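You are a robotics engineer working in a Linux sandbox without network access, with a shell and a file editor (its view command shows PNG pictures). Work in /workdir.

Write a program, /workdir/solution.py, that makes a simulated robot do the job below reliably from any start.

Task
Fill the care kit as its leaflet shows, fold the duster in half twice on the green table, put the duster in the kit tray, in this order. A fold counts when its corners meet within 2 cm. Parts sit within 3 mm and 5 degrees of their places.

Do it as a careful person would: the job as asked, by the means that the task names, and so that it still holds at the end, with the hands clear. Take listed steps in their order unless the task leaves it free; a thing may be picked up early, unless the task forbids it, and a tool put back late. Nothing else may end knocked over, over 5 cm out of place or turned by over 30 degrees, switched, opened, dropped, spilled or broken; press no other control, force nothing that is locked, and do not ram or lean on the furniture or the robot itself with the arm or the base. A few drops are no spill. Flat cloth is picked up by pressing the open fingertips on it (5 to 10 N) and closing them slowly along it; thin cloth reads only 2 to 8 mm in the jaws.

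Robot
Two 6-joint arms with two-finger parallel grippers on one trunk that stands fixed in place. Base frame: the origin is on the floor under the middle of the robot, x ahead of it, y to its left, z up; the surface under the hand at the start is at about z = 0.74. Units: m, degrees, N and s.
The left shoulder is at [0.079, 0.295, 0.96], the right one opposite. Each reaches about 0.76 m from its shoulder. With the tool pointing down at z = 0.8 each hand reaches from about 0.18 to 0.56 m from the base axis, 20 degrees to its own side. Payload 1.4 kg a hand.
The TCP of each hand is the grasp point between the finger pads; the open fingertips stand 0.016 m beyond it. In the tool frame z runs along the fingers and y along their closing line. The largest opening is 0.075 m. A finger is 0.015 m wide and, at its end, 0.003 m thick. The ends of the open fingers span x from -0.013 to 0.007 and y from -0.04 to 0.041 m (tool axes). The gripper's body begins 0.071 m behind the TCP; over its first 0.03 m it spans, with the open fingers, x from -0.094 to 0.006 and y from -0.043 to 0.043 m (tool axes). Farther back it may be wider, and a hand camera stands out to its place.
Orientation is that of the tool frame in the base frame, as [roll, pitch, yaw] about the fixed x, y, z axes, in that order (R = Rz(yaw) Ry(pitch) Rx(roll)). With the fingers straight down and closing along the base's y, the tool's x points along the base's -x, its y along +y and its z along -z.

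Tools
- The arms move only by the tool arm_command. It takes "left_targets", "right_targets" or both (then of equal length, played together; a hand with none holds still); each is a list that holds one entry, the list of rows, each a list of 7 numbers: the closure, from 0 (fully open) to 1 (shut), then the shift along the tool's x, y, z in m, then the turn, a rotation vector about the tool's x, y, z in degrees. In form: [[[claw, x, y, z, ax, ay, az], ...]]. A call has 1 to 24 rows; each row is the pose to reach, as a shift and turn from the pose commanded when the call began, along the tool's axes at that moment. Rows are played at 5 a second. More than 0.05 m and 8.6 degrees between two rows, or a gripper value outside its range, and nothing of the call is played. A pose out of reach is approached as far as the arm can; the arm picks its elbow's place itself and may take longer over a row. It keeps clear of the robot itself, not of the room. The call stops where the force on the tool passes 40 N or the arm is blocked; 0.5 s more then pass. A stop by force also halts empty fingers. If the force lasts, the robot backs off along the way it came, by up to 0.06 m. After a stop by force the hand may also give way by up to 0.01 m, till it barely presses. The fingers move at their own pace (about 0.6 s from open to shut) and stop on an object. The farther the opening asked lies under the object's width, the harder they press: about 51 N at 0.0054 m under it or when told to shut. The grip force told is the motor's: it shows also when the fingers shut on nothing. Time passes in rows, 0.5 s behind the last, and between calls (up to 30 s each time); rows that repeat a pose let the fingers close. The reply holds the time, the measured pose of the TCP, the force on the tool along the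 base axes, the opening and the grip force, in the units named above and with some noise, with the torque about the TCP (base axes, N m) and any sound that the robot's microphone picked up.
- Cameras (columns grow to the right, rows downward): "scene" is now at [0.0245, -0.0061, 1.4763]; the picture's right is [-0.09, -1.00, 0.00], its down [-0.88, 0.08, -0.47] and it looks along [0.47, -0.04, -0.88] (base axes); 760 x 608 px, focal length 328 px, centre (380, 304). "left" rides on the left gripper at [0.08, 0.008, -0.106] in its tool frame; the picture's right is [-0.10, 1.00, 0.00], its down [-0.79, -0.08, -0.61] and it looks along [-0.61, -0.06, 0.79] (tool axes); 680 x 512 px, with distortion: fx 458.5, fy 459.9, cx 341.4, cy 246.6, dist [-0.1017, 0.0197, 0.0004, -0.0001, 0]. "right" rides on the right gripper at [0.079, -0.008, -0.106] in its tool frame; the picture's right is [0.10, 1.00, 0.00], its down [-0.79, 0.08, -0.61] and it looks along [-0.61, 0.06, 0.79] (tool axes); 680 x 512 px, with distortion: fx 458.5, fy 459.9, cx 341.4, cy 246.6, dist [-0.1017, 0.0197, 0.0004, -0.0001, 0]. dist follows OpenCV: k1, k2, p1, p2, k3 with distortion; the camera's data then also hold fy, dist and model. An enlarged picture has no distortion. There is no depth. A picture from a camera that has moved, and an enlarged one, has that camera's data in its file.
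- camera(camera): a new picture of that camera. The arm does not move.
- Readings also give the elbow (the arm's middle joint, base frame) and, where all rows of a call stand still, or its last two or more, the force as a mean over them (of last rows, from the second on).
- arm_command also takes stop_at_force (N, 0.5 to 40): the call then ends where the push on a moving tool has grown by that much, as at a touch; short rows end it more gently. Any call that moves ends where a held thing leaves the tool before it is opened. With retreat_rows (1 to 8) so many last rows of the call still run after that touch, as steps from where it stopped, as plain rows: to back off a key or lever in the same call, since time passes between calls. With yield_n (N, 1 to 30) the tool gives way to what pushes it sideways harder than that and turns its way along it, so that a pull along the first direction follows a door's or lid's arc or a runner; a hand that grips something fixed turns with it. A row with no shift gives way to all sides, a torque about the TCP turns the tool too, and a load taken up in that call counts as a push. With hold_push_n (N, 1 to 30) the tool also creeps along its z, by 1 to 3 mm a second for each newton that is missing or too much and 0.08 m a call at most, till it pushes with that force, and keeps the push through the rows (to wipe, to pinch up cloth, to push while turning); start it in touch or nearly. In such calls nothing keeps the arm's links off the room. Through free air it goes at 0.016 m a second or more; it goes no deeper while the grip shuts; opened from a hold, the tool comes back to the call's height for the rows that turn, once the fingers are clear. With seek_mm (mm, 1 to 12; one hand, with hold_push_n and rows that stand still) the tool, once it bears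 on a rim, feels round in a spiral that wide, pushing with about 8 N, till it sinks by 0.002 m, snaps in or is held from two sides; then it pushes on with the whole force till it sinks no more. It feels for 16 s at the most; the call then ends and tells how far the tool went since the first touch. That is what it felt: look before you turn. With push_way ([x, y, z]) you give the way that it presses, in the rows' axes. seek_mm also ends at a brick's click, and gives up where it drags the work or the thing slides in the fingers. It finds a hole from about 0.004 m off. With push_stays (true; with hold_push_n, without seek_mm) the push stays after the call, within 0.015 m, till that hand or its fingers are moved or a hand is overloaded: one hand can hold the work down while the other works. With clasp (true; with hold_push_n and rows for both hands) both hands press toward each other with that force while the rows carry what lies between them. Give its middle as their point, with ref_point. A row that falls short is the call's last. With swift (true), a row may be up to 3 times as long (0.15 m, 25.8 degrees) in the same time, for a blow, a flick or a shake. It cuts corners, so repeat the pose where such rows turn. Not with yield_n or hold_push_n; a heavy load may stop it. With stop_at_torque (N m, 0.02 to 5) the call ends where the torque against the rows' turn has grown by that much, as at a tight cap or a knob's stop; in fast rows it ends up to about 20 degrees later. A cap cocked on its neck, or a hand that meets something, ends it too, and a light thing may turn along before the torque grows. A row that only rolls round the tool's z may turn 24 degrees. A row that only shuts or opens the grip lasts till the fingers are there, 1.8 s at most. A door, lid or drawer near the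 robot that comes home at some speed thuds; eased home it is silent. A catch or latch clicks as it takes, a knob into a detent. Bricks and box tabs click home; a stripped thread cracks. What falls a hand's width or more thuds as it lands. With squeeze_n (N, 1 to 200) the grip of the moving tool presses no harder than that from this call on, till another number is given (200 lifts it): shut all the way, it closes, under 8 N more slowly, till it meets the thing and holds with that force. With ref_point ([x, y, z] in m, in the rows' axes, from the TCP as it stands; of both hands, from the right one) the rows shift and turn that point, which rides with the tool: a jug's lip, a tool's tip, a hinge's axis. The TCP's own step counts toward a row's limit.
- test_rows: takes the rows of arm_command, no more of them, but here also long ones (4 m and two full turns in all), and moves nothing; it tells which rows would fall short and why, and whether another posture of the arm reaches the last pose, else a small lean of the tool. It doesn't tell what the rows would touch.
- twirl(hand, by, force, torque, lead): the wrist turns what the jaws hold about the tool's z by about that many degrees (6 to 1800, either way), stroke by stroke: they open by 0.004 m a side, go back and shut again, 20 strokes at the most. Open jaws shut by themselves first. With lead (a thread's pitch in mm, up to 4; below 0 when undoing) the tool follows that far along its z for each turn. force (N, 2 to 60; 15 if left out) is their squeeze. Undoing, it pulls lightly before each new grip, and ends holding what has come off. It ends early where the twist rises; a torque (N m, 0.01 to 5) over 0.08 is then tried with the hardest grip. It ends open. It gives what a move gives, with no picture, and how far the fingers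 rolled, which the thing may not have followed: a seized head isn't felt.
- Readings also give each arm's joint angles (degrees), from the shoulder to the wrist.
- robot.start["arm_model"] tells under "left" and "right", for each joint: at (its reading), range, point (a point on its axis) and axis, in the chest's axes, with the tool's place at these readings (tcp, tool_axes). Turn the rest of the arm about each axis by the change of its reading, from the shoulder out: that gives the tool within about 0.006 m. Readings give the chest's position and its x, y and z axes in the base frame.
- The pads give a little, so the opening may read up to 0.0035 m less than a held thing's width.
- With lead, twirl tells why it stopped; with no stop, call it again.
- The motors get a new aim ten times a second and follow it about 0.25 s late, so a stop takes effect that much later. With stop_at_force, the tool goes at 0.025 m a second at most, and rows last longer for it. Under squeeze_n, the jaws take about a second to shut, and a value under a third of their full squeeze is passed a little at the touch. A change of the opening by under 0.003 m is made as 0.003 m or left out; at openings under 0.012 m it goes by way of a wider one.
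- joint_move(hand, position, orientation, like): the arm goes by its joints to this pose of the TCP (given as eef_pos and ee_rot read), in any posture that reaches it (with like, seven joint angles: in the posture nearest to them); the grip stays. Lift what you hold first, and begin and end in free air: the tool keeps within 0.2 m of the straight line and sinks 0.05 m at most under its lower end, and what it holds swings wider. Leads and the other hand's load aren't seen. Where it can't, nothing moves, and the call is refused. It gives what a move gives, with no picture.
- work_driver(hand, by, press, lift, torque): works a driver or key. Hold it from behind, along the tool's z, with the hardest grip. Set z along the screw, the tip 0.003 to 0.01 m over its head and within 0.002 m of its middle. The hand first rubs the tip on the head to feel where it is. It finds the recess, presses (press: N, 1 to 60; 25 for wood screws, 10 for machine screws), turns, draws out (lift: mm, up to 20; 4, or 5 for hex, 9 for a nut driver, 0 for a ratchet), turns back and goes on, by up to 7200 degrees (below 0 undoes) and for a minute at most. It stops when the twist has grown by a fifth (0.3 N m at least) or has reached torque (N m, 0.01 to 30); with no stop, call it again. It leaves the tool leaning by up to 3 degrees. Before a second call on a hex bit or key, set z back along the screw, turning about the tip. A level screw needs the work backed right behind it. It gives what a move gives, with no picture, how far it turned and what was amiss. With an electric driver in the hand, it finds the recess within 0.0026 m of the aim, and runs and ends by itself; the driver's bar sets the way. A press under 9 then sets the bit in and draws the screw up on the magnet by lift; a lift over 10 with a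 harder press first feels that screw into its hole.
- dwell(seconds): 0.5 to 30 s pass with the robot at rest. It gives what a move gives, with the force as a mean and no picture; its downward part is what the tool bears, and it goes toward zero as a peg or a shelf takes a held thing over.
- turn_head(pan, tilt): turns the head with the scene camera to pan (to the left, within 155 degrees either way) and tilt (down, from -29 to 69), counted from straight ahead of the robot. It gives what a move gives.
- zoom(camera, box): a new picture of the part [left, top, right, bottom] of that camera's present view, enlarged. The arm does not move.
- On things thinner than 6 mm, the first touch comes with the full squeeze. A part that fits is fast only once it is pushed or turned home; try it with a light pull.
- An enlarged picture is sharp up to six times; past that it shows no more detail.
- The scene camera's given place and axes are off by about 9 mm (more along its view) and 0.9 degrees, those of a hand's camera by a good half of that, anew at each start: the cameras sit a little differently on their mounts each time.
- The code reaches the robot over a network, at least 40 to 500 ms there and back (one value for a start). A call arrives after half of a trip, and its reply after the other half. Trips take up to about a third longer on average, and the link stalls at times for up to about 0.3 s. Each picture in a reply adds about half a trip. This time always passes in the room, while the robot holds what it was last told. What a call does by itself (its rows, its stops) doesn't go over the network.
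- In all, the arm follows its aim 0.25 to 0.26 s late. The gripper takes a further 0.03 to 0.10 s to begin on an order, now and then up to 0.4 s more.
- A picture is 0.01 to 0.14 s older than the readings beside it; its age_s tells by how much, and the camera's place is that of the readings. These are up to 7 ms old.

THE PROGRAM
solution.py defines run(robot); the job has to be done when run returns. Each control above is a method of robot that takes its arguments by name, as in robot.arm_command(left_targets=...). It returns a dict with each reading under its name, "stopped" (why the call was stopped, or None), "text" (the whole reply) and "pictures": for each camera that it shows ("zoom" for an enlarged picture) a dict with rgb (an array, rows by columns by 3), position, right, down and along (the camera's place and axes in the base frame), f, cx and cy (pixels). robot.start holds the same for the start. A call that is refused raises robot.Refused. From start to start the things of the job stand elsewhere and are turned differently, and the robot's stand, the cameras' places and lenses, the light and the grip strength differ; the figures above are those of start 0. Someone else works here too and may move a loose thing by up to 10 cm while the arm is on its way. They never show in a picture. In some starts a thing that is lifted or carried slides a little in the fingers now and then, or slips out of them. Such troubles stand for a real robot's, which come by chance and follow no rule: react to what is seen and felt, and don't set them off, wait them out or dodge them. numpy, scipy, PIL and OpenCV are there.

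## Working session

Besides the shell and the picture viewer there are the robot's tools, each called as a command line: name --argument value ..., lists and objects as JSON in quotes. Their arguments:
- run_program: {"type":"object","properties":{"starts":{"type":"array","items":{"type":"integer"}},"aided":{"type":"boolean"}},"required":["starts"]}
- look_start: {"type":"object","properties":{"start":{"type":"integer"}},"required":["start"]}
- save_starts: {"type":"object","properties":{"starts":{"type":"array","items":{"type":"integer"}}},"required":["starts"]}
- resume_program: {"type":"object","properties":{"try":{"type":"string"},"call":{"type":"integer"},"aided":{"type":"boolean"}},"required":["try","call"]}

Start 0 reads:
t: 0.0
left_eef_pos: [0.3295, 0.2202, 0.9567]
left_ee_rot: [179.8, 0.3, 179.7]
left_ft_force: [-0.2, 0.6, -0.3]
left_moment: [-0.01, -0.01, 0.0]
left_gripper_width: 0.075
left_grasp_force: 0.0
left_joint angles: [14.5, 11.2, 0.0, 97.6, 71.0, 90.3, 14.2]
left_elbow: [0.129, 0.282, 1.219]
right_eef_pos: [0.2698, -0.0465, 0.9567]
right_ee_rot: [179.9, 0.4, -179.8]
right_ft_force: [-0.6, -0.5, -0.2]
right_moment: [0.0, 0.03, 0.02]
right_gripper_width: 0.075
right_grasp_force: 0.1
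right_joint angles: [45.0, 18.9, 0.0, 87.7, 73.1, 90.2, 44.8]
right_elbow: [0.1352, -0.225, 1.21]
chest position: [-0.0001, 0.0001, 0.9599]
chest axes: [[1.0, 0.0, 0.0], [0.0, 1.0, 0.0], [0.0, 0.0, 1.0]]
head pan, tilt: [-4.9, 61.7]
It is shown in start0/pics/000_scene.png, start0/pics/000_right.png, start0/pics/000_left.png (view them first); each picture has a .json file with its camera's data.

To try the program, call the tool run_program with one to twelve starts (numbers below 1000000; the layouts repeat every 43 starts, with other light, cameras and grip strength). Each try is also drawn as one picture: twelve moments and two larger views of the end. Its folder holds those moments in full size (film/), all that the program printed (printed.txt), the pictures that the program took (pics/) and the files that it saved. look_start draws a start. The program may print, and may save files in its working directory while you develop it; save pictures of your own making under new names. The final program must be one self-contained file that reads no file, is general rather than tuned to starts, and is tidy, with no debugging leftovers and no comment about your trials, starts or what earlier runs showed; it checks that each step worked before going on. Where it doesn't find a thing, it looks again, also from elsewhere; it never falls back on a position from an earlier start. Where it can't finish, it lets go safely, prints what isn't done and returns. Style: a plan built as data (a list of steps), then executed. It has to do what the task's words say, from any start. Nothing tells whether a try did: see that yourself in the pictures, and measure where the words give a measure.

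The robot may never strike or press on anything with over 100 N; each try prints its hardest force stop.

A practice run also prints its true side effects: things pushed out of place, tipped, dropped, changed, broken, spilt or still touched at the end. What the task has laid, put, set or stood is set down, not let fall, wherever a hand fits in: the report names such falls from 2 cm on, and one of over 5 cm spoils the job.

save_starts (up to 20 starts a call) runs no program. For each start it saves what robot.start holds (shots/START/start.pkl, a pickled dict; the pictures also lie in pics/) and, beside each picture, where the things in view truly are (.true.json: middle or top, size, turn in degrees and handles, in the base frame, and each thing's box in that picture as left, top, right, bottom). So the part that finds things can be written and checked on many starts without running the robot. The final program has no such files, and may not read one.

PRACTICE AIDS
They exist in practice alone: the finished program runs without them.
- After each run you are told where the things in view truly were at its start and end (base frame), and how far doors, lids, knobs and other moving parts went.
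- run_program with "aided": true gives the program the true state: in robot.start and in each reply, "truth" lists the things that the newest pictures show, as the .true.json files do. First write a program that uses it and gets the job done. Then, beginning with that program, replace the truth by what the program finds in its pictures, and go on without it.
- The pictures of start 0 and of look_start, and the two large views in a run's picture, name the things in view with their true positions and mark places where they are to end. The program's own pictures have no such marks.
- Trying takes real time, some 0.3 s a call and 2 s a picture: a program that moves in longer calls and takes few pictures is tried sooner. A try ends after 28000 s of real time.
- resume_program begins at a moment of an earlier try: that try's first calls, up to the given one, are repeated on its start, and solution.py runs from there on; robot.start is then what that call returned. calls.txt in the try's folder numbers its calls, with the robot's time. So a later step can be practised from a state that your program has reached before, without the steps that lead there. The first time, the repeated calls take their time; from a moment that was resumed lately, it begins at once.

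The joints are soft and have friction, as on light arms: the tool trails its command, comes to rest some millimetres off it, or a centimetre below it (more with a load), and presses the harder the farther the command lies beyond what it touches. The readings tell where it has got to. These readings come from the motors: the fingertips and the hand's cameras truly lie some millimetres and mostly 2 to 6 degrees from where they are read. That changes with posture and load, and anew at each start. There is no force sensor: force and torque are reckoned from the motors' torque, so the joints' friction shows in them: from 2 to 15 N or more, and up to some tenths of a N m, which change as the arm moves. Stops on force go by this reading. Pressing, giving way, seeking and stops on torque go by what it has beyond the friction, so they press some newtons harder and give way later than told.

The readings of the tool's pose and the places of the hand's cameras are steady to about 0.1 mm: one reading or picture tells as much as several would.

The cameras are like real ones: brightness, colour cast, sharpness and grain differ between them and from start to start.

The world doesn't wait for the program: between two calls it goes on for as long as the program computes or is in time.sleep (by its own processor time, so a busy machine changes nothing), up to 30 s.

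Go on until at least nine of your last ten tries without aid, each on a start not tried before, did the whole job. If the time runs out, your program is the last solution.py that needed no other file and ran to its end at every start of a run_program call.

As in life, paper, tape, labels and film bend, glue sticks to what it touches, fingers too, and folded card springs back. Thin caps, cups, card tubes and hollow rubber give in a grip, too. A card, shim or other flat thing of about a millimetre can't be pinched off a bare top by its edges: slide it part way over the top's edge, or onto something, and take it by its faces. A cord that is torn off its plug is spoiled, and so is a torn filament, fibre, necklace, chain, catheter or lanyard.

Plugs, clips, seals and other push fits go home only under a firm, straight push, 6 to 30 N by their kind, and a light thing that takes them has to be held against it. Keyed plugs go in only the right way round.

```bash
cd /workdir; ls -laR . | head -50; for f in start0/pics/*.json; do echo $f; cat $f; echo; done; nproc; free -g; python3 -c "import cv2,scipy,numpy,sys;print(cv2.__version__,scipy.__version__,numpy.__version__,sys.version)"; pip list 2>/dev/null
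```

```text
.:
total 16
drwxr-xr-x  4 agent agent 4096 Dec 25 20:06 .
drwxr-xr-x 22 root  root  4096 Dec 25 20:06 ..
drwxr-xr-x  2 agent agent 4096 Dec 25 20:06 pics
drwxr-xr-x  3 agent agent 4096 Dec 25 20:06 start0

./pics:
total 8
drwxr-xr-x 2 agent agent 4096 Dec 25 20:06 .
drwxr-xr-x 4 agent agent 4096 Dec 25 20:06 ..

./start0:
total 12
drwxr-xr-x 3 agent agent 4096 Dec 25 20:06 .
drwxr-xr-x 4 agent agent 4096 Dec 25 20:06 ..
drwxr-xr-x 2 agent agent 4096 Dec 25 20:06 pics

./start0/pics:
total 1476
drwxr-xr-x 2 agent agent   4096 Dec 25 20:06 .
drwxr-xr-x 3 agent agent   4096 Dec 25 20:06 ..
-rw-r--r-- 1 agent agent    278 Jan  1  1970 000_left.json
-rw-r--r-- 1 agent agent 403192 Jan  1  1970 000_left.png
-rw-r--r-- 1 agent agent    274 Jan  1  1970 000_right.json
-rw-r--r-- 1 agent agent 422334 Jan  1  1970 000_right.png
-rw-r--r-- 1 agent agent    198 Jan  1  1970 000_scene.json
-rw-r--r-- 1 agent agent 657327 Jan  1  1970 000_scene.png
start0/pics/000_left.json
{"position": [0.2494, 0.2284, 1.0625], "right": [0.1042, 0.9946, 0.0025], "down": [0.7831, -0.0836, 0.6163], "along": [0.6131, -0.0622, -0.7876], "f": 458.5, "cx": 341.4, "cy": 246.6, "fy": 459.9, "dist": [-0.1017, 0.0197, 0.0004, -0.0001, 0], "model": "radial", "age_s": 0.036}
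start0/pics/000_right.json
{"position": [0.1895, -0.0559, 1.0627], "right": [-0.1, 0.995, 0.0005], "down": [0.7829, 0.0783, 0.6173], "along": [0.6142, 0.0621, -0.7867], "f": 458.5, "cx": 341.4, "cy": 246.6, "fy": 459.9, "dist": [-0.1017, 0.0197, 0.0004, -0.0001, 0], "model": "radial", "age_s": 0.035}
start0/pics/000_scene.json
{"position": [0.0245, -0.0061, 1.4763], "right": [-0.0863, -0.9963, 0.0], "down": [-0.8775, 0.076, -0.4734], "along": [0.4717, -0.0408, -0.8808], "f": 327.9, "cx": 380.0, "cy": 304.0, "age_s": 0.03}
2
               total        used        free      shared  buff/cache   available
Mem:               3           0           3           0           0           3
Swap:              0           0           0
4.12.0 1.16.1 2.3.5 3.13.15 (main, Aug  5 2026, 12:25:43) [GCC 15.3.0]
```

View /workdir/start0/pics/000_scene.png

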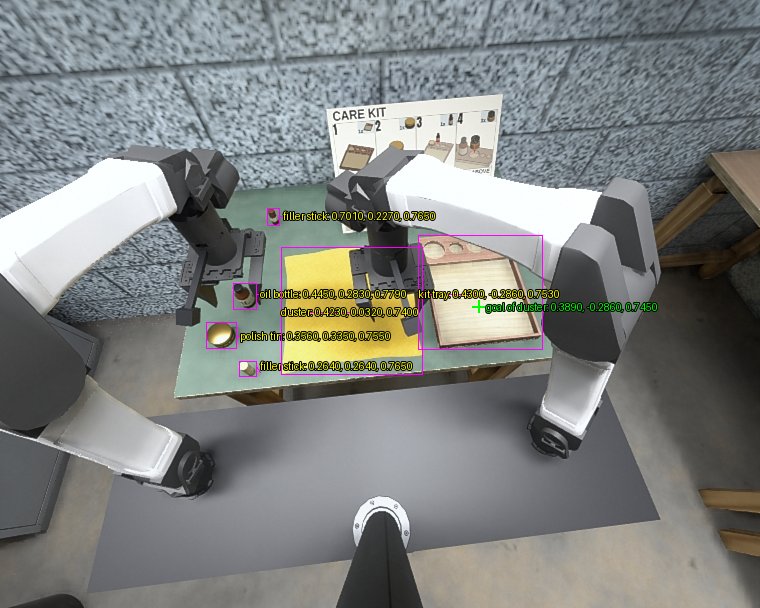

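View /workdir/start0/pics/000_right.png

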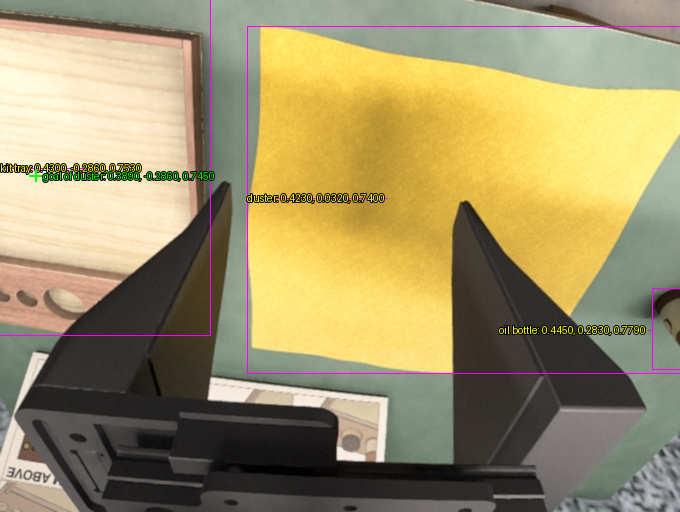

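View /workdir/start0/pics/000_left.png

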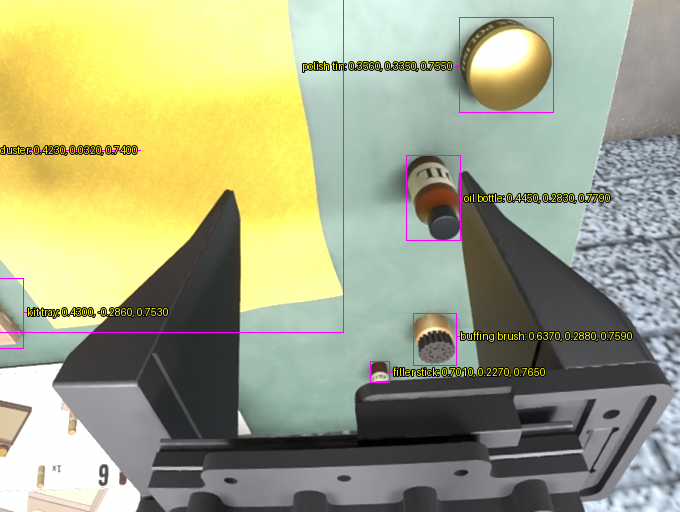

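save_starts --starts '[0,1,2,3,4,5,6,7,8,9,10,11,12,13,14,15,16,17,18,19]'

```text
shots/0: start.pkl, pics/000_scene.true.json, pics/000_right.true.json, pics/000_left.true.json
shots/1: start.pkl, pics/000_scene.true.json, pics/000_right.true.json, pics/000_left.true.json
shots/2: start.pkl, pics/000_scene.true.json, pics/000_right.true.json, pics/000_left.true.json
shots/3: start.pkl, pics/000_scene.true.json, pics/000_right.true.json, pics/000_left.true.json
shots/4: start.pkl, pics/000_scene.true.json, pics/000_right.true.json, pics/000_left.true.json
shots/5: start.pkl, pics/000_scene.true.json, pics/000_right.true.json, pics/000_left.true.json
shots/6: start.pkl, pics/000_scene.true.json, pics/000_right.true.json, pics/000_left.true.json
shots/7: start.pkl, pics/000_scene.true.json, pics/000_right.true.json, pics/000_left.true.json
shots/8: start.pkl, pics/000_scene.true.json, pics/000_right.true.json, pics/000_left.true.json
shots/9: start.pkl, pics/000_scene.true.json, pics/000_right.true.json, pics/000_left.true.json
shots/10: start.pkl, pics/000_scene.true.json, pics/000_right.true.json, pics/000_left.true.json
shots/11: start.pkl, pics/000_scene.true.json, pics/000_right.true.json, pics/000_left.true.json
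shots/12: start.pkl, pics/000_scene.true.json, pics/000_right.true.json, pics/000_left.true.json
shots/13: start.pkl, pics/000_scene.true.json, pics/000_right.true.json, pics/000_left.true.json
shots/14: start.pkl, pics/000_scene.true.json, pics/000_right.true.json, pics/000_left.true.json
shots/15: start.pkl, pics/000_scene.true.json, pics/000_right.true.json, pics/000_left.true.json
shots/16: start.pkl, pics/000_scene.true.json, pics/000_right.true.json, pics/000_left.true.json
shots/17: start.pkl, pics/000_scene.true.json, pics/000_right.true.json, pics/000_left.true.json
shots/18: start.pkl, pics/000_scene.true.json, pics/000_right.true.json, pics/000_left.true.json
shots/19: start.pkl, pics/000_scene.true.json, pics/000_right.true.json, pics/000_left.true.json
```

look_start --start 1

```text
t: 0.0
left_eef_pos: [0.3386, 0.2038, 0.9569]
left_ee_rot: [-179.7, 0.2, 179.8]
left_ft_force: [-0.3, -0.5, 1.0]
left_moment: [0.0, -0.04, -0.02]
left_gripper_width: 0.075
left_grasp_force: 0.1
left_joint angles: [16.5, 14.0, 0.0, 94.0, 71.7, 89.8, 16.3]
left_elbow: [0.1399, 0.2759, 1.2162]
right_eef_pos: [0.2658, -0.062, 0.9573]
right_ee_rot: [-179.7, 0.0, -179.8]
right_ft_force: [-0.4, 0.1, -0.2]
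right_moment: [0.05, 0.0, -0.02]
right_gripper_width: 0.075
right_grasp_force: 0.1
right_joint angles: [43.7, 16.4, 0.0, 91.0, 72.9, 90.2, 43.5]
right_elbow: [0.1281, -0.2351, 1.2131]
chest position: [0.0, -0.0, 0.96]
chest axes: [[1.0, 0.0, 0.0], [0.0, 1.0, 0.0], [0.0, 0.0, 1.0]]
head pan, tilt: [-10.9, 62.0]
pictures: runs/002_start1/pics/000_scene.png, runs/002_start1/pics/000_right.png, runs/002_start1/pics/000_left.png
```

```bash
cd /workdir; cat shots/0/pics/000_scene.true.json; echo; python3 -c "
import pickle
s=pickle.load(open('shots/0/start.pkl','rb'))
for k,v in s.items():
    if k=='pictures':
        for c,p in v.items(): print(c,{a:(b if a!='rgb' else b.shape) for a,b in p.items()})
    else: print(k,':',v)
"; ls shots/0/pics
```

```text
{"time_s": 0.0, "things": [{"name": "polish tin", "centre": [0.356, 0.335, 0.755], "size": [0.056, 0.056, 0.03], "yaw": 120.0, "tilt": 0, "foot_top_z": [0.74, 0.77], "box": [206, 322, 236, 348]}, {"name": "oil bottle", "centre": [0.445, 0.283, 0.779], "size": [0.034, 0.034, 0.078], "yaw": 68.0, "tilt": 0, "foot_top_z": [0.74, 0.818], "box": [233, 283, 256, 309]}, {"name": "buffing brush", "centre": [0.637, 0.288, 0.759], "size": [0.04, 0.04, 0.038], "yaw": 42.0, "tilt": 0, "foot_top_z": [0.74, 0.778]}, {"name": "filler stick", "centre": [0.701, 0.227, 0.765], "size": [0.019, 0.019, 0.05], "yaw": -64.0, "tilt": 0, "foot_top_z": [0.74, 0.79], "box": [267, 208, 279, 225]}, {"name": "filler stick", "centre": [0.264, 0.264, 0.765], "size": [0.019, 0.019, 0.05], "yaw": -78.0, "tilt": 0, "foot_top_z": [0.74, 0.79], "box": [239, 361, 256, 376]}, {"name": "duster", "centre": [0.423, 0.032, 0.74], "corners": [[0.576, 0.198, 0.741], [0.253, 0.196, 0.741], [0.262, -0.128, 0.741], [0.585, -0.125, 0.741]], "top_z": 0.743, "own_corners":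 [[0.253, 0.196, 0.741], [0.262, -0.128, 0.741], [0.585, -0.125, 0.741], [0.576, 0.198, 0.741]], "lies_open": 1.0, "box": [281, 247, 422, 374]}, {"name": "green table", "top": [0.535, -0.02, 0.74], "size": [0.89, 0.61], "yaw": -90.0}, {"name": "kit tray", "top": [0.389, -0.286, 0.745], "size": [0.224, 0.222], "yaw": -90.0}, {"name": "kit tray", "centre": [0.43, -0.286, 0.753], "size": [0.236, 0.316, 0.026], "yaw": -90.0, "tilt": 0, "foot_top_z": [0.74, 0.766], "box": [418, 235, 542, 349]}]}
stopped : None
text : t: 0.0
left_eef_pos: [0.3295, 0.2202, 0.9567]
left_ee_rot: [179.8, 0.3, 179.7]
left_ft_force: [-0.2, 0.6, -0.3]
left_moment: [-0.01, -0.01, 0.0]
left_gripper_width: 0.075
left_grasp_force: 0.0
left_joint angles: [14.5, 11.2, 0.0, 97.6, 71.0, 90.3, 14.2]
left_elbow: [0.129, 0.282, 1.219]
right_eef_pos: [0.2698, -0.0465, 0.9567]
right_ee_rot: [179.9, 0.4, -179.8]
right_ft_force: [-0.6, -0.5, -0.2]
right_moment: [0.0, 0.03, 0.02]
right_gripper_width: 0.075
right_grasp_force: 0.1
right_joint angles: [45.0, 18.9, 0.0, 87.7, 73.1, 90.2, 44.8]
right_elbow: [0.1352, -0.225, 1.21]
chest position: [-0.0001, 0.0001, 0.9599]
chest axes: [[1.0, 0.0, 0.0], [0.0, 1.0, 0.0], [0.0, 0.0, 1.0]]
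head pan, tilt: [-4.9, 61.7]
t : 0.0
left_eef_pos : [0.3295, 0.2202, 0.9567]
left_ee_rot : [179.8, 0.3, 179.7]
left_ft_force : [-0.2, 0.6, -0.3]
left_moment : [-0.01, -0.01, 0.0]
left_gripper_width : 0.075
left_grasp_force : 0.0
left_joint angles : [14.5, 11.2, 0.0, 97.6, 71.0, 90.3, 14.2]
left_elbow : [0.129, 0.282, 1.219]
right_eef_pos : [0.2698, -0.0465, 0.9567]
right_ee_rot : [179.9, 0.4, -179.8]
right_ft_force : [-0.6, -0.5, -0.2]
right_moment : [0.0, 0.03, 0.02]
right_gripper_width : 0.075
right_grasp_force : 0.1
right_joint angles : [45.0, 18.9, 0.0, 87.7, 73.1, 90.2, 44.8]
right_elbow : [0.1352, -0.225, 1.21]
chest position : [-0.0001, 0.0001, 0.9599]
chest axes : [[1.0, 0.0, 0.0], [0.0, 1.0, 0.0], [0.0, 0.0, 1.0]]
head pan, tilt : [-4.9, 61.7]
scene {'position': array([ 0.0245, -0.0061,  1.4763]), 'right': array([-0.0863, -0.9963,  0.    ]), 'down': array([-0.8775,  0.076 , -0.4734]), 'along': array([ 0.4717, -0.0408, -0.8808]), 'f': 327.9, 'cx': 380.0, 'cy': 304.0, 'age_s': 0.03, 'rgb': (608, 760, 3)}
right {'position': array([ 0.1895, -0.0559,  1.0627]), 'right': array([-1.00e-01,  9.95e-01,  5.00e-04]), 'down': array([0.7829, 0.0783, 0.6173]), 'along': array([ 0.6142,  0.0621, -0.7867]), 'f': 458.5, 'cx': 341.4, 'cy': 246.6, 'fy': 459.9, 'dist': array([-1.017e-01,  1.970e-02,  4.000e-04, -1.000e-04,  0.000e+00]), 'model': 'radial', 'age_s': 0.035, 'rgb': (512, 680, 3)}
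left {'position': array([0.2494, 0.2284, 1.0625]), 'right': array([0.1042, 0.9946, 0.0025]), 'down': array([ 0.7831, -0.0836,  0.6163]), 'along': array([ 0.6131, -0.0622, -0.7876]), 'f': 458.5, 'cx': 341.4, 'cy': 246.6, 'fy': 459.9, 'dist': array([-1.017e-01,  1.970e-02,  4.000e-04, -1.000e-04,  0.000e+00]), 'model': 'radial', 'age_s': 0.036, 'rgb': (512, 680, 3)}
arm_model : {'left': {'at': [14.47, 11.15, 0.0, 97.55, 71.04, 90.28, 14.2], 'range': [[-148.0, 173.0], [-88.0, 118.0], [0.0, 0.0], [2.0, 175.0], [-88.0, 88.0], [2.0, 178.0], [-118.0, 118.0]], 'point': [[0.06, 0.3, -0.0409], [0.0794, 0.295, 0.0], [0.0794, 0.295, 0.0], [0.1288, 0.2822, 0.259], [0.3721, 0.2194, 0.2373], [0.4107, 0.2095, 0.1634], [0.3727, 0.2195, 0.128]], 'axis': [[0.0, 0.0, -1.0], [0.2498, 0.9683, 0.0], [0.0, 0.0, 0.0], [0.2498, 0.9683, 0.0], [0.2498, 0.9683, 0.0], [0.9683, -0.2498, 0.0044], [-0.0055, -0.0036, 1.0]], 'slides': [False, False, False, False, False, False, False], 'tcp': [0.3294, 0.2202, -0.0033], 'tool_axes': [[-1.0, 0.0046, -0.0054], [0.0046, 1.0, 0.0036], [0.0055, 0.0036, -1.0]]}, 'right': {'at': [45.02, 18.9, 0.0, 87.67, 73.07, 90.16, 44.78], 'range': [[-148.0, 173.0], [-88.0, 118.0], [0.0, 0.0], [2.0, 175.0], [-88.0, 88.0], [2.0, 178.0], [-118.0, 118.0]], 'point': [[0.06, -0.3, -0.0409], [0.0741, -0.2858, 0.0], [0.0741, -0.2858, 0.0], [0.1345, -0.2254, 0.2498], [0.3126, -0.0471, 0.2374], [0.3409, -0.0189, 0.1637], [0.3132, -0.0467, 0.1281]], 'axis': [[0.0, 0.0, 1.0], [-0.7074, 0.7068, 0.0], [0.0, 0.0, 0.0], [-0.7074, 0.7068, 0.0], [-0.7074, 0.7068, 0.0], [-0.7068, -0.7074, -0.0062], [0.0064, 0.0025, -1.0]], 'slides': [False, False, False, False, False, False, False], 'tcp': [0.27, -0.0466, -0.0032], 'tool_axes': [[-1.0, -0.0042, -0.0064], [-0.0042, 1.0, 0.0024], [0.0064, 0.0025,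 -1.0]]}}
000_left.json
000_left.png
000_left.true.json
000_right.json
000_right.png
000_right.true.json
000_scene.json
000_scene.png
000_scene.true.json
```

save_starts --starts '[20,21,22,23,24,25,26,27,28,29,30,31,32,33,34,35,36,37,38,39]'

```text
shots/20: start.pkl, pics/000_scene.true.json, pics/000_right.true.json, pics/000_left.true.json
shots/21: start.pkl, pics/000_scene.true.json, pics/000_right.true.json, pics/000_left.true.json
shots/22: start.pkl, pics/000_scene.true.json, pics/000_right.true.json, pics/000_left.true.json
shots/23: start.pkl, pics/000_scene.true.json, pics/000_right.true.json, pics/000_left.true.json
shots/24: start.pkl, pics/000_scene.true.json, pics/000_right.true.json, pics/000_left.true.json
shots/25: start.pkl, pics/000_scene.true.json, pics/000_right.true.json, pics/000_left.true.json
shots/26: start.pkl, pics/000_scene.true.json, pics/000_right.true.json, pics/000_left.true.json
shots/27: start.pkl, pics/000_scene.true.json, pics/000_right.true.json, pics/000_left.true.json
shots/28: start.pkl, pics/000_scene.true.json, pics/000_right.true.json, pics/000_left.true.json
shots/29: start.pkl, pics/000_scene.true.json, pics/000_right.true.json, pics/000_left.true.json
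shots/30: start.pkl, pics/000_scene.true.json, pics/000_right.true.json, pics/000_left.true.json
shots/31: start.pkl, pics/000_scene.true.json, pics/000_right.true.json, pics/000_left.true.json
shots/32: start.pkl, pics/000_scene.true.json, pics/000_right.true.json, pics/000_left.true.json
shots/33: start.pkl, pics/000_scene.true.json, pics/000_right.true.json, pics/000_left.true.json
shots/34: start.pkl, pics/000_scene.true.json, pics/000_right.true.json, pics/000_left.true.json
shots/35: start.pkl, pics/000_scene.true.json, pics/000_right.true.json, pics/000_left.true.json
shots/36: start.pkl, pics/000_scene.true.json, pics/000_right.true.json, pics/000_left.true.json
shots/37: start.pkl, pics/000_scene.true.json, pics/000_right.true.json, pics/000_left.true.json
shots/38: start.pkl, pics/000_scene.true.json, pics/000_right.true.json, pics/000_left.true.json
shots/39: start.pkl, pics/000_scene.true.json, pics/000_right.true.json, pics/000_left.true.json
```

save_starts --starts '[40,41,42,43,44,45]'

```text
shots/40: start.pkl, pics/000_scene.true.json, pics/000_right.true.json, pics/000_left.true.json
shots/41: start.pkl, pics/000_scene.true.json, pics/000_right.true.json, pics/000_left.true.json
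shots/42: start.pkl, pics/000_scene.true.json, pics/000_right.true.json, pics/000_left.true.json
shots/43: start.pkl, pics/000_scene.true.json, pics/000_right.true.json, pics/000_left.true.json
shots/44: start.pkl, pics/000_scene.true.json, pics/000_right.true.json, pics/000_left.true.json
shots/45: start.pkl, pics/000_scene.true.json, pics/000_right.true.json, pics/000_left.true.json
```

View /workdir/runs/002_start1/pics/000_scene.png

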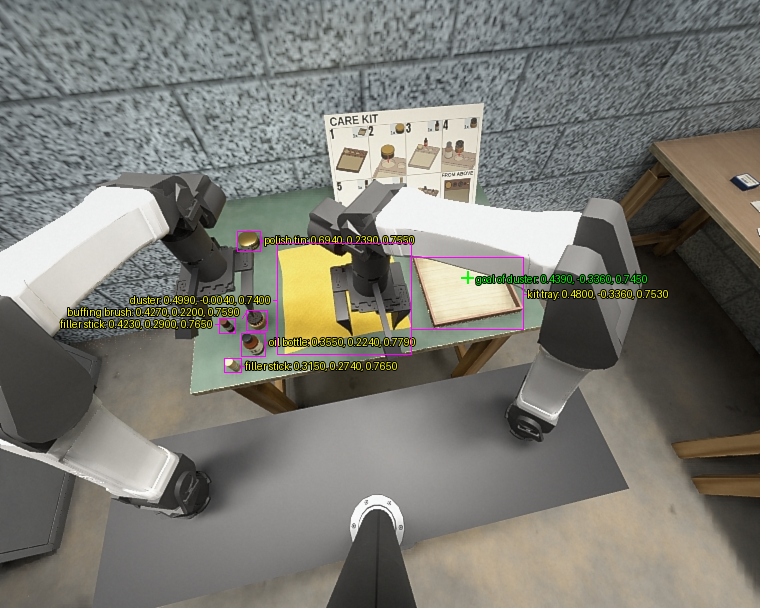

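```bash
cd /workdir; cat > summ.py <<'E'
import json,glob
for s in range(46):
    th={}
    for c in ['scene','left','right']:
        for t in json.load(open(f'shots/{s}/pics/000_{c}.true.json'))['things']:
            k=(t['name'],tuple(t.get('centre',t.get('top'))))
            th[k]=t
    out=[]
    for (n,c),t in sorted(th.items()):
        if n=='duster':
            import numpy as np
            C=np.array(t['own_corners']); d=C[1]-C[0]; e=C[2]-C[1]
            out.append(f"dus({c[0]:.2f},{c[1]:.2f}) {np.linalg.norm(d):.3f}x{np.linalg.norm(e):.3f} a{np.degrees(np.arctan2(d[1],d[0])):.0f}")
        elif n=='kit tray':
            out.append(f"tray{'T' if 'top' in t else ''}({c[0]:.2f},{c[1]:.2f}) {t['size']} {t['yaw']:.0f}")
        elif n=='green table':
            out.append(f"tab({c[0]:.2f},{c[1]:.2f},{c[2]}) {t['size']} {t['yaw']:.0f}")
        else: out.append(f"{n[:3]}({c[0]:.2f},{c[1]:.2f})")
    print(s,' '.join(out))
E
python3 summ.py
python3 - <<'E'
import json,collections
S=collections.Counter()
for s in range(43):
    for t in json.load(open(f'/workdir/shots/{s}/pics/000_scene.true.json'))['things']:
        if t['name'] not in('duster','green table'):S[(t['name'],tuple(t['size']),t.get('tilt'))]+=1
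for k,v in sorted(S.items(),key=str):print(k,v)
E
```

```text
0 buf(0.64,0.29) dus(0.42,0.03) 0.324x0.323 a-88 fil(0.26,0.26) fil(0.70,0.23) tab(0.54,-0.02,0.74) [0.89, 0.61] -90 trayT(0.39,-0.29) [0.224, 0.222] -90 tray(0.43,-0.29) [0.236, 0.316, 0.026] -90 oil(0.45,0.28) pol(0.36,0.34)
1 buf(0.43,0.22) dus(0.50,-0.00) 0.323x0.323 a-88 fil(0.32,0.27) fil(0.42,0.29) tab(0.58,-0.07,0.74) [0.89, 0.61] -90 trayT(0.44,-0.34) [0.224, 0.222] -90 tray(0.48,-0.34) [0.236, 0.316, 0.026] -90 oil(0.35,0.22) pol(0.69,0.24)
2 buf(0.57,0.37) dus(0.41,0.12) 0.323x0.323 a-87 fil(0.32,0.35) fil(0.45,0.47) tab(0.54,0.08,0.74) [0.89, 0.61] -90 trayT(0.39,-0.19) [0.224, 0.222] -90 tray(0.43,-0.19) [0.236, 0.316, 0.026] -90 oil(0.64,0.30) pol(0.44,0.38)
3 buf(0.42,0.24) dus(0.50,0.02) 0.324x0.323 a-84 fil(0.47,0.30) fil(0.55,0.26) tab(0.58,-0.02,0.74) [0.89, 0.61] -90 trayT(0.44,-0.29) [0.224, 0.222] -90 tray(0.48,-0.29) [0.236, 0.316, 0.026] -90 oil(0.32,0.25) pol(0.36,0.35)
4 buf(0.41,0.36) dus(0.44,0.13) 0.324x0.322 a-86 fil(0.33,0.48) fil(0.71,0.35) tab(0.54,0.08,0.74) [0.89, 0.61] -90 trayT(0.39,-0.19) [0.224, 0.222] -90 tray(0.43,-0.19) [0.236, 0.316, 0.026] -90 oil(0.30,0.33) pol(0.42,0.44)
5 buf(0.59,0.34) dus(0.47,0.03) 0.324x0.323 a-84 fil(0.50,0.24) fil(0.72,0.09) tab(0.58,-0.02,0.74) [0.89, 0.61] -90 trayT(0.44,-0.29) [0.224, 0.222] -90 tray(0.48,-0.29) [0.236, 0.316, 0.026] -90 oil(0.35,0.24) pol(0.41,0.33)
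6 buf(0.44,0.39) dus(0.48,0.07) 0.324x0.323 a-81 fil(0.33,0.27) fil(0.55,0.43) tab(0.58,0.03,0.74) [0.89, 0.61] -90 trayT(0.44,-0.24) [0.224, 0.222] -90 tray(0.48,-0.24) [0.236, 0.316, 0.026] -90 oil(0.60,0.43) pol(0.41,0.30)
7 buf(0.48,0.18) dus(0.45,-0.03) 0.324x0.323 a-89 fil(0.34,0.34) fil(0.42,0.32) tab(0.54,-0.07,0.74) [0.89, 0.61] -90 trayT(0.39,-0.34) [0.224, 0.222] -90 tray(0.43,-0.34) [0.236, 0.316, 0.026] -90 oil(0.52,0.29) pol(0.38,0.23)
8 buf(0.39,0.28) dus(0.43,0.02) 0.324x0.323 a-90 fil(0.46,0.28) fil(0.48,0.33) tab(0.54,-0.02,0.74) [0.89, 0.61] -90 trayT(0.39,-0.29) [0.224, 0.222] -90 tray(0.43,-0.29) [0.236, 0.316, 0.026] -90 oil(0.62,0.33) pol(0.30,0.25)
9 buf(0.44,0.35) dus(0.51,0.15) 0.324x0.324 a-86 fil(0.43,0.45) fil(0.61,0.43) tab(0.58,0.08,0.74) [0.89, 0.61] -90 trayT(0.44,-0.19) [0.224, 0.222] -90 tray(0.48,-0.19) [0.236, 0.316, 0.026] -90 oil(0.38,0.38) pol(0.69,0.39)
10 buf(0.51,0.31) dus(0.49,0.08) 0.324x0.322 a-86 fil(0.34,0.40) fil(0.56,0.39) tab(0.58,0.03,0.74) [0.89, 0.61] -90 trayT(0.44,-0.24) [0.224, 0.222] -90 tray(0.48,-0.24) [0.236, 0.316, 0.026] -90 oil(0.65,0.42) pol(0.43,0.34)
11 buf(0.65,0.24) dus(0.49,-0.08) 0.324x0.323 a-91 fil(0.50,0.14) fil(0.59,0.13) tab(0.58,-0.12,0.74) [0.89, 0.61] -90 trayT(0.44,-0.39) [0.224, 0.222] -90 tray(0.48,-0.39) [0.236, 0.316, 0.026] -90 oil(0.48,0.23) pol(0.35,0.16)
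12 buf(0.62,0.19) dus(0.47,-0.01) 0.324x0.323 a-93 fil(0.38,0.29) fil(0.44,0.24) tab(0.58,-0.07,0.74) [0.89, 0.61] -90 trayT(0.44,-0.34) [0.224, 0.222] -90 tray(0.48,-0.34) [0.236, 0.316, 0.026] -90 oil(0.47,0.29) pol(0.68,0.29)
13 buf(0.73,0.37) dus(0.47,0.13) 0.323x0.323 a-89 fil(0.37,0.39) fil(0.47,0.43) tab(0.58,0.08,0.74) [0.89, 0.61] -90 trayT(0.44,-0.19) [0.224, 0.222] -90 tray(0.48,-0.19) [0.236, 0.316, 0.026] -90 oil(0.32,0.46) pol(0.69,0.24)
14 buf(0.54,0.39) dus(0.54,0.11) 0.323x0.323 a-86 fil(0.52,0.32) fil(0.74,0.30) tab(0.64,0.03,0.74) [0.89, 0.61] -90 trayT(0.49,-0.24) [0.224, 0.222] -90 tray(0.53,-0.24) [0.236, 0.316, 0.026] -90 oil(0.68,0.38) pol(0.42,0.42)
15 buf(0.63,0.37) dus(0.49,0.06) 0.323x0.323 a-85 fil(0.50,0.45) fil(0.55,0.26) tab(0.58,0.03,0.74) [0.89, 0.61] -90 trayT(0.44,-0.24) [0.224, 0.222] -90 tray(0.48,-0.24) [0.236, 0.316, 0.026] -90 oil(0.71,0.20) pol(0.37,0.31)
16 buf(0.58,0.22) car(0.68,-0.12) dus(0.40,0.08) 0.323x0.323 a-88 fil(0.23,0.37) fil(0.34,0.28) tab(0.48,0.03,0.74) [0.89, 0.61] -90 trayT(0.34,-0.24) [0.224, 0.222] -90 tray(0.38,-0.24) [0.236, 0.316, 0.026] -90 oil(0.56,0.30) pol(0.39,0.35)
17 buf(0.63,0.40) dus(0.52,0.06) 0.323x0.323 a-86 fil(0.48,0.40) fil(0.53,0.37) tab(0.64,0.03,0.74) [0.89, 0.61] -90 trayT(0.49,-0.24) [0.224, 0.222] -90 tray(0.53,-0.24) [0.236, 0.316, 0.026] -90 oil(0.72,0.23) pol(0.39,0.34)
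18 buf(0.55,0.35) dus(0.50,0.03) 0.323x0.323 a-86 fil(0.57,0.23) fil(0.61,0.26) tab(0.58,-0.02,0.74) [0.89, 0.61] -90 trayT(0.44,-0.29) [0.224, 0.222] -90 tray(0.48,-0.29) [0.236, 0.316, 0.026] -90 oil(0.46,0.31) pol(0.33,0.25)
19 buf(0.49,0.28) dus(0.43,-0.01) 0.323x0.324 a-83 fil(0.36,0.22) fil(0.62,0.13) tab(0.54,-0.07,0.74) [0.89, 0.61] -90 trayT(0.39,-0.34) [0.224, 0.222] -90 tray(0.43,-0.34) [0.236, 0.316, 0.026] -90 oil(0.57,0.19) pol(0.33,0.31)
20 buf(0.28,0.38) dus(0.42,0.01) 0.324x0.322 a-86 fil(0.35,0.25) fil(0.50,0.25) tab(0.54,-0.02,0.74) [0.89, 0.61] -90 trayT(0.39,-0.29) [0.224, 0.222] -90 tray(0.43,-0.29) [0.236, 0.316, 0.026] -90 oil(0.36,0.32) pol(0.70,0.16)
21 buf(0.56,0.38) dus(0.41,0.13) 0.323x0.323 a-85 fil(0.42,0.41) fil(0.51,0.51) tab(0.54,0.08,0.74) [0.89, 0.61] -90 trayT(0.39,-0.19) [0.224, 0.222] -90 tray(0.43,-0.19) [0.236, 0.316, 0.026] -90 oil(0.63,0.42) pol(0.33,0.43)
22 buf(0.57,0.23) car(0.68,-0.09) dus(0.38,0.08) 0.324x0.323 a-86 fil(0.42,0.30) fil(0.46,0.41) tab(0.48,0.03,0.74) [0.89, 0.61] -90 trayT(0.34,-0.24) [0.224, 0.222] -90 tray(0.38,-0.24) [0.236, 0.316, 0.026] -90 oil(0.57,0.35) pol(0.34,0.36)
23 buf(0.37,0.31) dus(0.51,-0.03) 0.324x0.324 a-86 fil(0.30,0.21) fil(0.70,0.20) tab(0.58,-0.07,0.74) [0.89, 0.61] -90 trayT(0.44,-0.34) [0.224, 0.222] -90 tray(0.48,-0.34) [0.236, 0.316, 0.026] -90 oil(0.40,0.20) pol(0.48,0.23)
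24 buf(0.69,0.26) dus(0.46,0.02) 0.323x0.323 a-87 fil(0.45,0.24) fil(0.65,0.36) tab(0.58,-0.02,0.74) [0.89, 0.61] -90 trayT(0.44,-0.29) [0.224, 0.222] -90 tray(0.48,-0.29) [0.236, 0.316, 0.026] -90 oil(0.45,0.35) pol(0.37,0.24)
25 buf(0.68,0.30) dus(0.47,0.02) 0.323x0.323 a-88 fil(0.46,0.34) fil(0.51,0.34) tab(0.58,-0.02,0.74) [0.89, 0.61] -90 trayT(0.44,-0.29) [0.224, 0.222] -90 tray(0.48,-0.29) [0.236, 0.316, 0.026] -90 oil(0.50,0.23) pol(0.35,0.31)
26 buf(0.60,0.26) dus(0.43,-0.01) 0.323x0.324 a-92 fil(0.37,0.27) fil(0.54,0.21) tab(0.54,-0.07,0.74) [0.89, 0.61] -90 trayT(0.39,-0.34) [0.224, 0.222] -90 tray(0.43,-0.34) [0.236, 0.316, 0.026] -90 oil(0.48,0.20) pol(0.31,0.23)
27 buf(0.72,0.25) dus(0.46,-0.09) 0.323x0.323 a-87 fil(0.58,0.28) fil(0.65,0.20) tab(0.58,-0.12,0.74) [0.89, 0.61] -90 trayT(0.44,-0.39) [0.224, 0.222] -90 tray(0.48,-0.39) [0.236, 0.316, 0.026] -90 oil(0.38,0.22) pol(0.42,0.15)
28 buf(0.28,0.40) dus(0.43,0.05) 0.324x0.323 a-78 fil(0.33,0.37) fil(0.55,0.33) tab(0.54,-0.02,0.74) [0.89, 0.61] -90 trayT(0.39,-0.29) [0.224, 0.222] -90 tray(0.43,-0.29) [0.236, 0.316, 0.026] -90 oil(0.34,0.25) pol(0.63,0.29)
29 buf(0.47,0.30) dus(0.55,0.02) 0.324x0.323 a-87 fil(0.47,0.39) fil(0.61,0.33) tab(0.64,-0.02,0.74) [0.89, 0.61] -90 trayT(0.49,-0.29) [0.224, 0.222] -90 tray(0.53,-0.29) [0.236, 0.316, 0.026] -90 oil(0.40,0.24) pol(0.56,0.25)
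30 buf(0.60,0.31) dus(0.45,0.07) 0.323x0.323 a-85 fil(0.35,0.27) fil(0.49,0.45) tab(0.54,0.03,0.74) [0.89, 0.61] -90 trayT(0.39,-0.24) [0.224, 0.222] -90 tray(0.43,-0.24) [0.236, 0.316, 0.026] -90 oil(0.40,0.30) pol(0.38,0.44)
31 buf(0.72,0.15) dus(0.47,-0.03) 0.324x0.323 a-91 fil(0.43,0.20) fil(0.49,0.17) tab(0.58,-0.07,0.74) [0.89, 0.61] -90 trayT(0.44,-0.34) [0.224, 0.222] -90 tray(0.48,-0.34) [0.236, 0.316, 0.026] -90 oil(0.38,0.32) pol(0.35,0.23)
32 buf(0.68,0.29) dus(0.54,0.08) 0.324x0.322 a-86 fil(0.54,0.32) fil(0.59,0.36) tab(0.64,0.03,0.74) [0.89, 0.61] -90 trayT(0.49,-0.24) [0.224, 0.222] -90 tray(0.53,-0.24) [0.236, 0.316, 0.026] -90 oil(0.46,0.39) pol(0.42,0.30)
33 buf(0.49,0.20) dus(0.54,-0.03) 0.324x0.323 a-85 fil(0.56,0.24) fil(0.64,0.31) tab(0.64,-0.07,0.74) [0.89, 0.61] -90 trayT(0.49,-0.34) [0.224, 0.222] -90 oil(0.55,0.32) pol(0.40,0.28)
34 buf(0.47,0.39) dus(0.50,0.07) 0.323x0.323 a-85 fil(0.53,0.41) fil(0.60,0.29) tab(0.58,0.03,0.74) [0.89, 0.61] -90 trayT(0.44,-0.24) [0.224, 0.222] -90 tray(0.48,-0.24) [0.236, 0.316, 0.026] -90 oil(0.53,0.32) pol(0.36,0.36)
35 buf(0.56,0.29) dus(0.53,0.01) 0.323x0.324 a-85 fil(0.45,0.37) fil(0.56,0.22) tab(0.64,-0.02,0.74) [0.89, 0.61] -90 trayT(0.49,-0.29) [0.224, 0.222] -90 tray(0.53,-0.29) [0.236, 0.316, 0.026] -90 oil(0.39,0.36) pol(0.43,0.25)
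36 buf(0.53,0.33) dus(0.50,0.06) 0.323x0.322 a-86 fil(0.32,0.44) fil(0.58,0.31) tab(0.58,0.03,0.74) [0.89, 0.61] -90 trayT(0.44,-0.24) [0.224, 0.222] -90 tray(0.48,-0.24) [0.236, 0.316, 0.026] -90 oil(0.73,0.32) pol(0.37,0.28)
37 buf(0.33,0.41) dus(0.48,0.12) 0.323x0.323 a-86 fil(0.48,0.37) fil(0.48,0.30) tab(0.58,0.03,0.74) [0.89, 0.61] -90 trayT(0.44,-0.24) [0.224, 0.222] -90 tray(0.48,-0.24) [0.236, 0.316, 0.026] -90 oil(0.41,0.37) pol(0.62,0.42)
38 buf(0.55,0.30) dus(0.49,0.07) 0.324x0.323 a-89 fil(0.33,0.39) fil(0.69,0.17) tab(0.58,0.03,0.74) [0.89, 0.61] -90 trayT(0.44,-0.24) [0.224, 0.222] -90 tray(0.48,-0.24) [0.236, 0.316, 0.026] -90 oil(0.47,0.32) pol(0.34,0.31)
39 buf(0.71,0.42) dus(0.50,0.12) 0.323x0.323 a-84 fil(0.42,0.34) fil(0.55,0.32) tab(0.58,0.08,0.74) [0.89, 0.61] -90 trayT(0.44,-0.19) [0.224, 0.222] -90 tray(0.48,-0.19) [0.236, 0.316, 0.026] -90 oil(0.49,0.46) pol(0.41,0.44)
40 buf(0.43,0.19) dus(0.42,-0.03) 0.324x0.323 a-87 fil(0.34,0.22) fil(0.58,0.34) tab(0.54,-0.07,0.74) [0.89, 0.61] -90 trayT(0.39,-0.34) [0.224, 0.222] -90 tray(0.43,-0.34) [0.236, 0.316, 0.026] -90 oil(0.50,0.18) pol(0.33,0.30)
41 buf(0.71,0.35) dus(0.47,0.07) 0.323x0.323 a-90 fil(0.53,0.38) fil(0.58,0.41) tab(0.58,0.03,0.74) [0.89, 0.61] -90 trayT(0.44,-0.24) [0.224, 0.222] -90 tray(0.48,-0.24) [0.236, 0.316, 0.026] -90 oil(0.40,0.29) pol(0.36,0.41)
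42 buf(0.49,0.34) dus(0.53,0.12) 0.323x0.323 a-89 fil(0.39,0.38) fil(0.76,0.37) tab(0.64,0.08,0.74) [0.89, 0.61] -90 trayT(0.49,-0.19) [0.224, 0.222] -90 tray(0.53,-0.19) [0.236, 0.316, 0.026] -90 oil(0.38,0.44) pol(0.50,0.43)
43 buf(0.64,0.29) dus(0.42,0.03) 0.324x0.323 a-88 fil(0.26,0.26) fil(0.70,0.23) tab(0.54,-0.02,0.74) [0.89, 0.61] -90 trayT(0.39,-0.29) [0.224, 0.222] -90 tray(0.43,-0.29) [0.236, 0.316, 0.026] -90 oil(0.45,0.28) pol(0.36,0.34)
44 buf(0.43,0.22) dus(0.50,-0.00) 0.323x0.323 a-88 fil(0.32,0.27) fil(0.42,0.29) tab(0.58,-0.07,0.74) [0.89, 0.61] -90 trayT(0.44,-0.34) [0.224, 0.222] -90 tray(0.48,-0.34) [0.236, 0.316, 0.026] -90 oil(0.35,0.22) pol(0.69,0.24)
45 buf(0.57,0.37) dus(0.41,0.12) 0.323x0.323 a-87 fil(0.32,0.35) fil(0.45,0.47) tab(0.54,0.08,0.74) [0.89, 0.61] -90 trayT(0.39,-0.19) [0.224, 0.222] -90 tray(0.43,-0.19) [0.236, 0.316, 0.026] -90 oil(0.64,0.30) pol(0.44,0.38)
('buffing brush', (0.04, 0.04, 0.038), 0) 43
('care kit leaflet', (0.42, 0.193, 0.265), 0) 2
('filler stick', (0.019, 0.019, 0.05), 0) 86
('kit tray', (0.224, 0.222), None) 43
('kit tray', (0.236, 0.316, 0.026), 0) 42
('oil bottle', (0.034, 0.034, 0.078), 0) 43
('polish tin', (0.056, 0.056, 0.03), 0) 43
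```

```bash
cd /workdir; python3 - <<'E'
import cv2,numpy as np
ims=[cv2.imread(f'shots/{s}/pics/000_scene.png')[60:440,130:630] for s in range(2,14)]
m=np.vstack([np.hstack(ims[i*3:i*3+3]) for i in range(4)])
cv2.imwrite('pics/m1.png',m)
E
```

```text
(no output)
```

View /workdir/pics/m1.png

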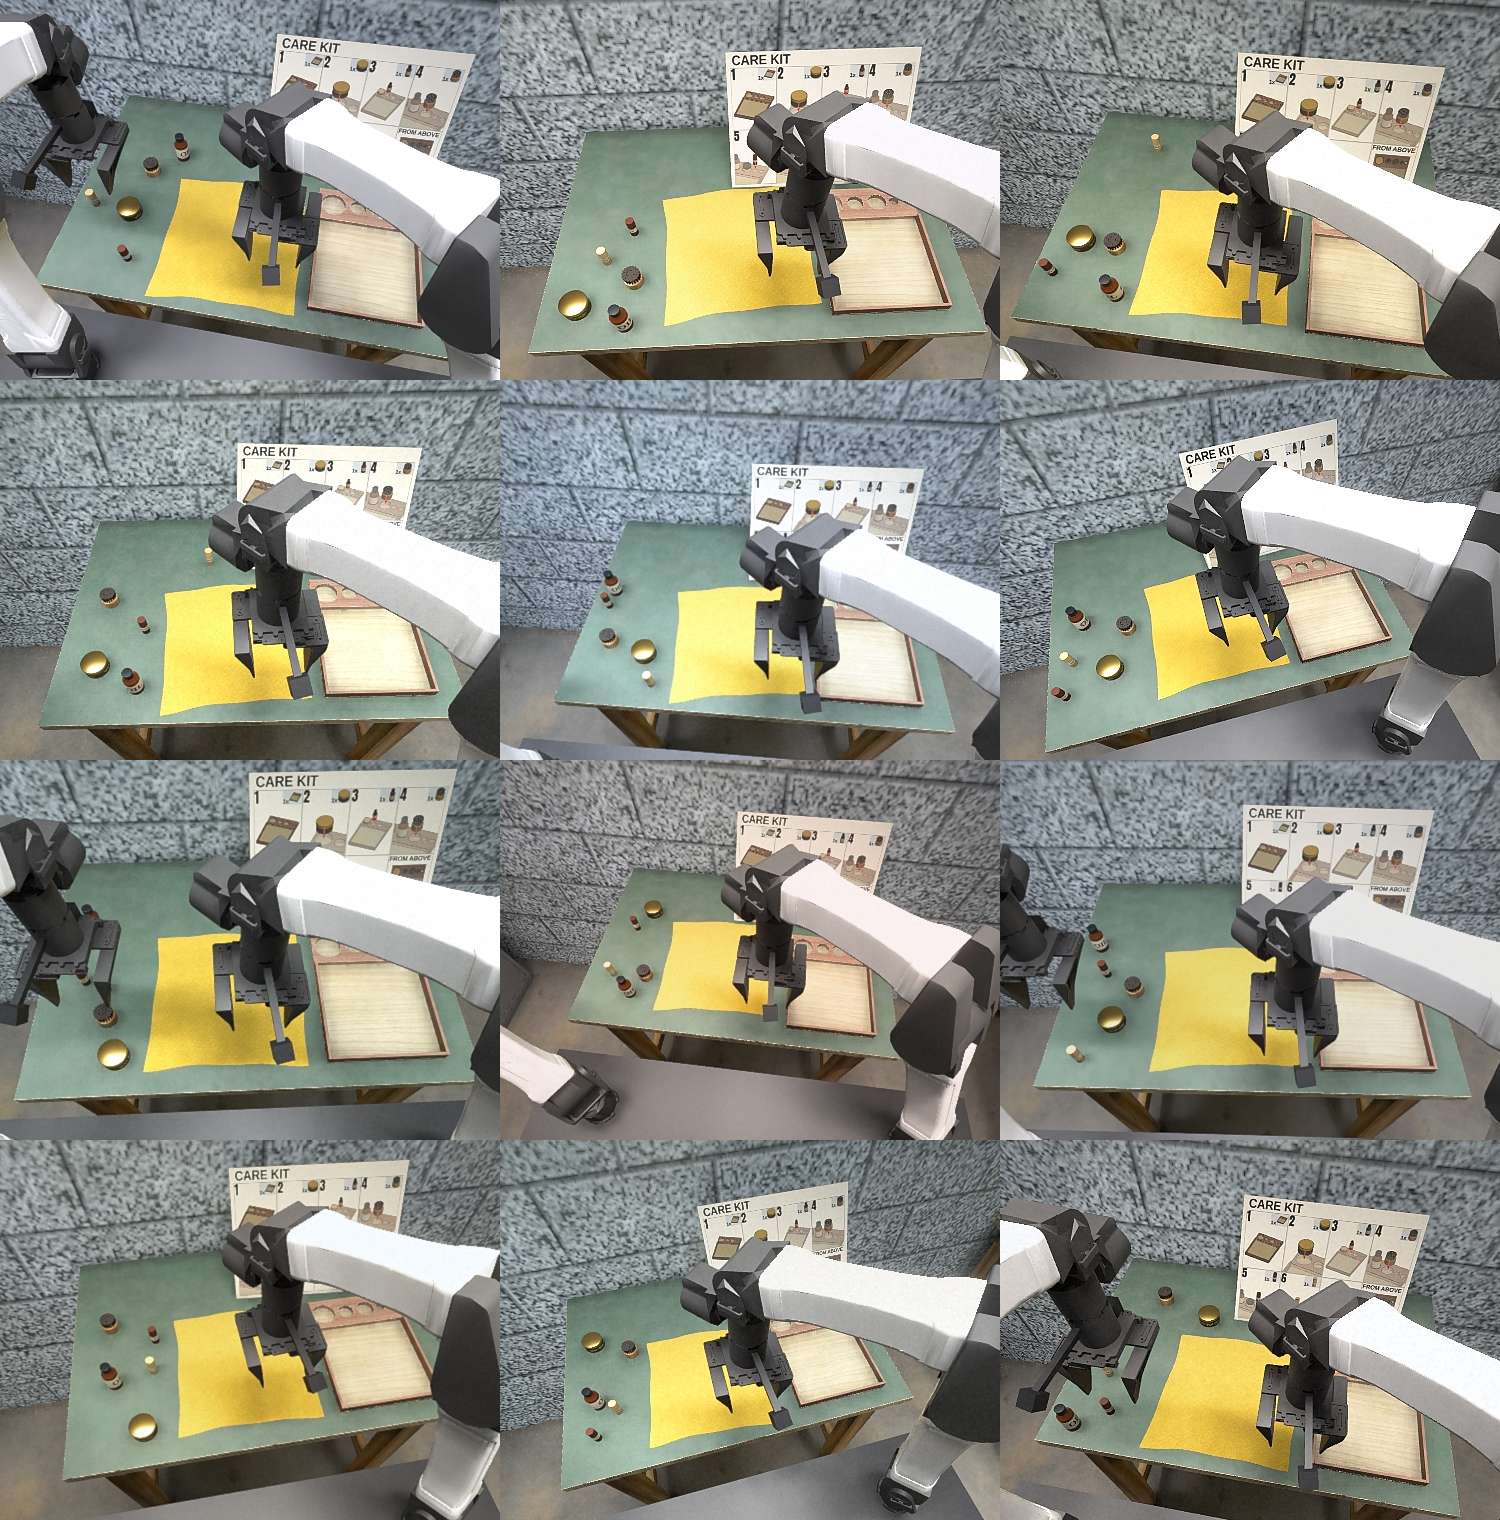

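```bash
cd /workdir; cat > solution.py <<'E'
import numpy as np, pickle
from scipy.spatial.transform import Rotation as Rot
def run(robot):
    print([m for m in dir(robot) if not m.startswith('__')])
    r=robot.joint_move(hand='right',position=[0.15,-0.55,1.0],orientation=[180,0,120])
    print(r['text'])
    r=robot.joint_move(hand='left',position=[0.1,0.6,1.0],orientation=[180,0,-100])
    print(r['text'])
    r=robot.turn_head(pan=0,tilt=50)
    print(r['text'], r['pictures'].keys())
    r=robot.camera(camera='scene')
    print(r['text'], r.keys())
    p=r['pictures']['scene']
    def proj(X):
        d=np.array(X)-p['position']; z=d@p['along']
        return p['cx']+p['f']*(d@p['right'])/z, p['cy']+p['f']*(d@p['down'])/z
    T={t['name']:t for t in r['truth']}
    print(r['truth'])
    c=T['kit tray']['centre']
    for X,w in (([c[0]+.30,c[1]+.12,0.86],110),([c[0]+.11,c[1],0.76],64),([c[0],c[1]+.6,0.76],110)):
        u,v=proj(X)
        z=robot.zoom(camera='scene',box=[int(u-w),int(v-w*.8),int(u+w),int(v+w*.8)])
        print(z['text'],{k:(v if k!='rgb' else v.shape) for k,v in z['pictures']['zoom'].items()})
    u,v=proj([c[0]+.30,c[1]+.12,0.86])
    for du in(-50,50):
        for dv in (-35,35):
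            z=robot.zoom(camera='scene',box=[int(u+du-63),int(v+dv-50),int(u+du+63),int(v+dv+50)])
E
```

```text
(no output)
```

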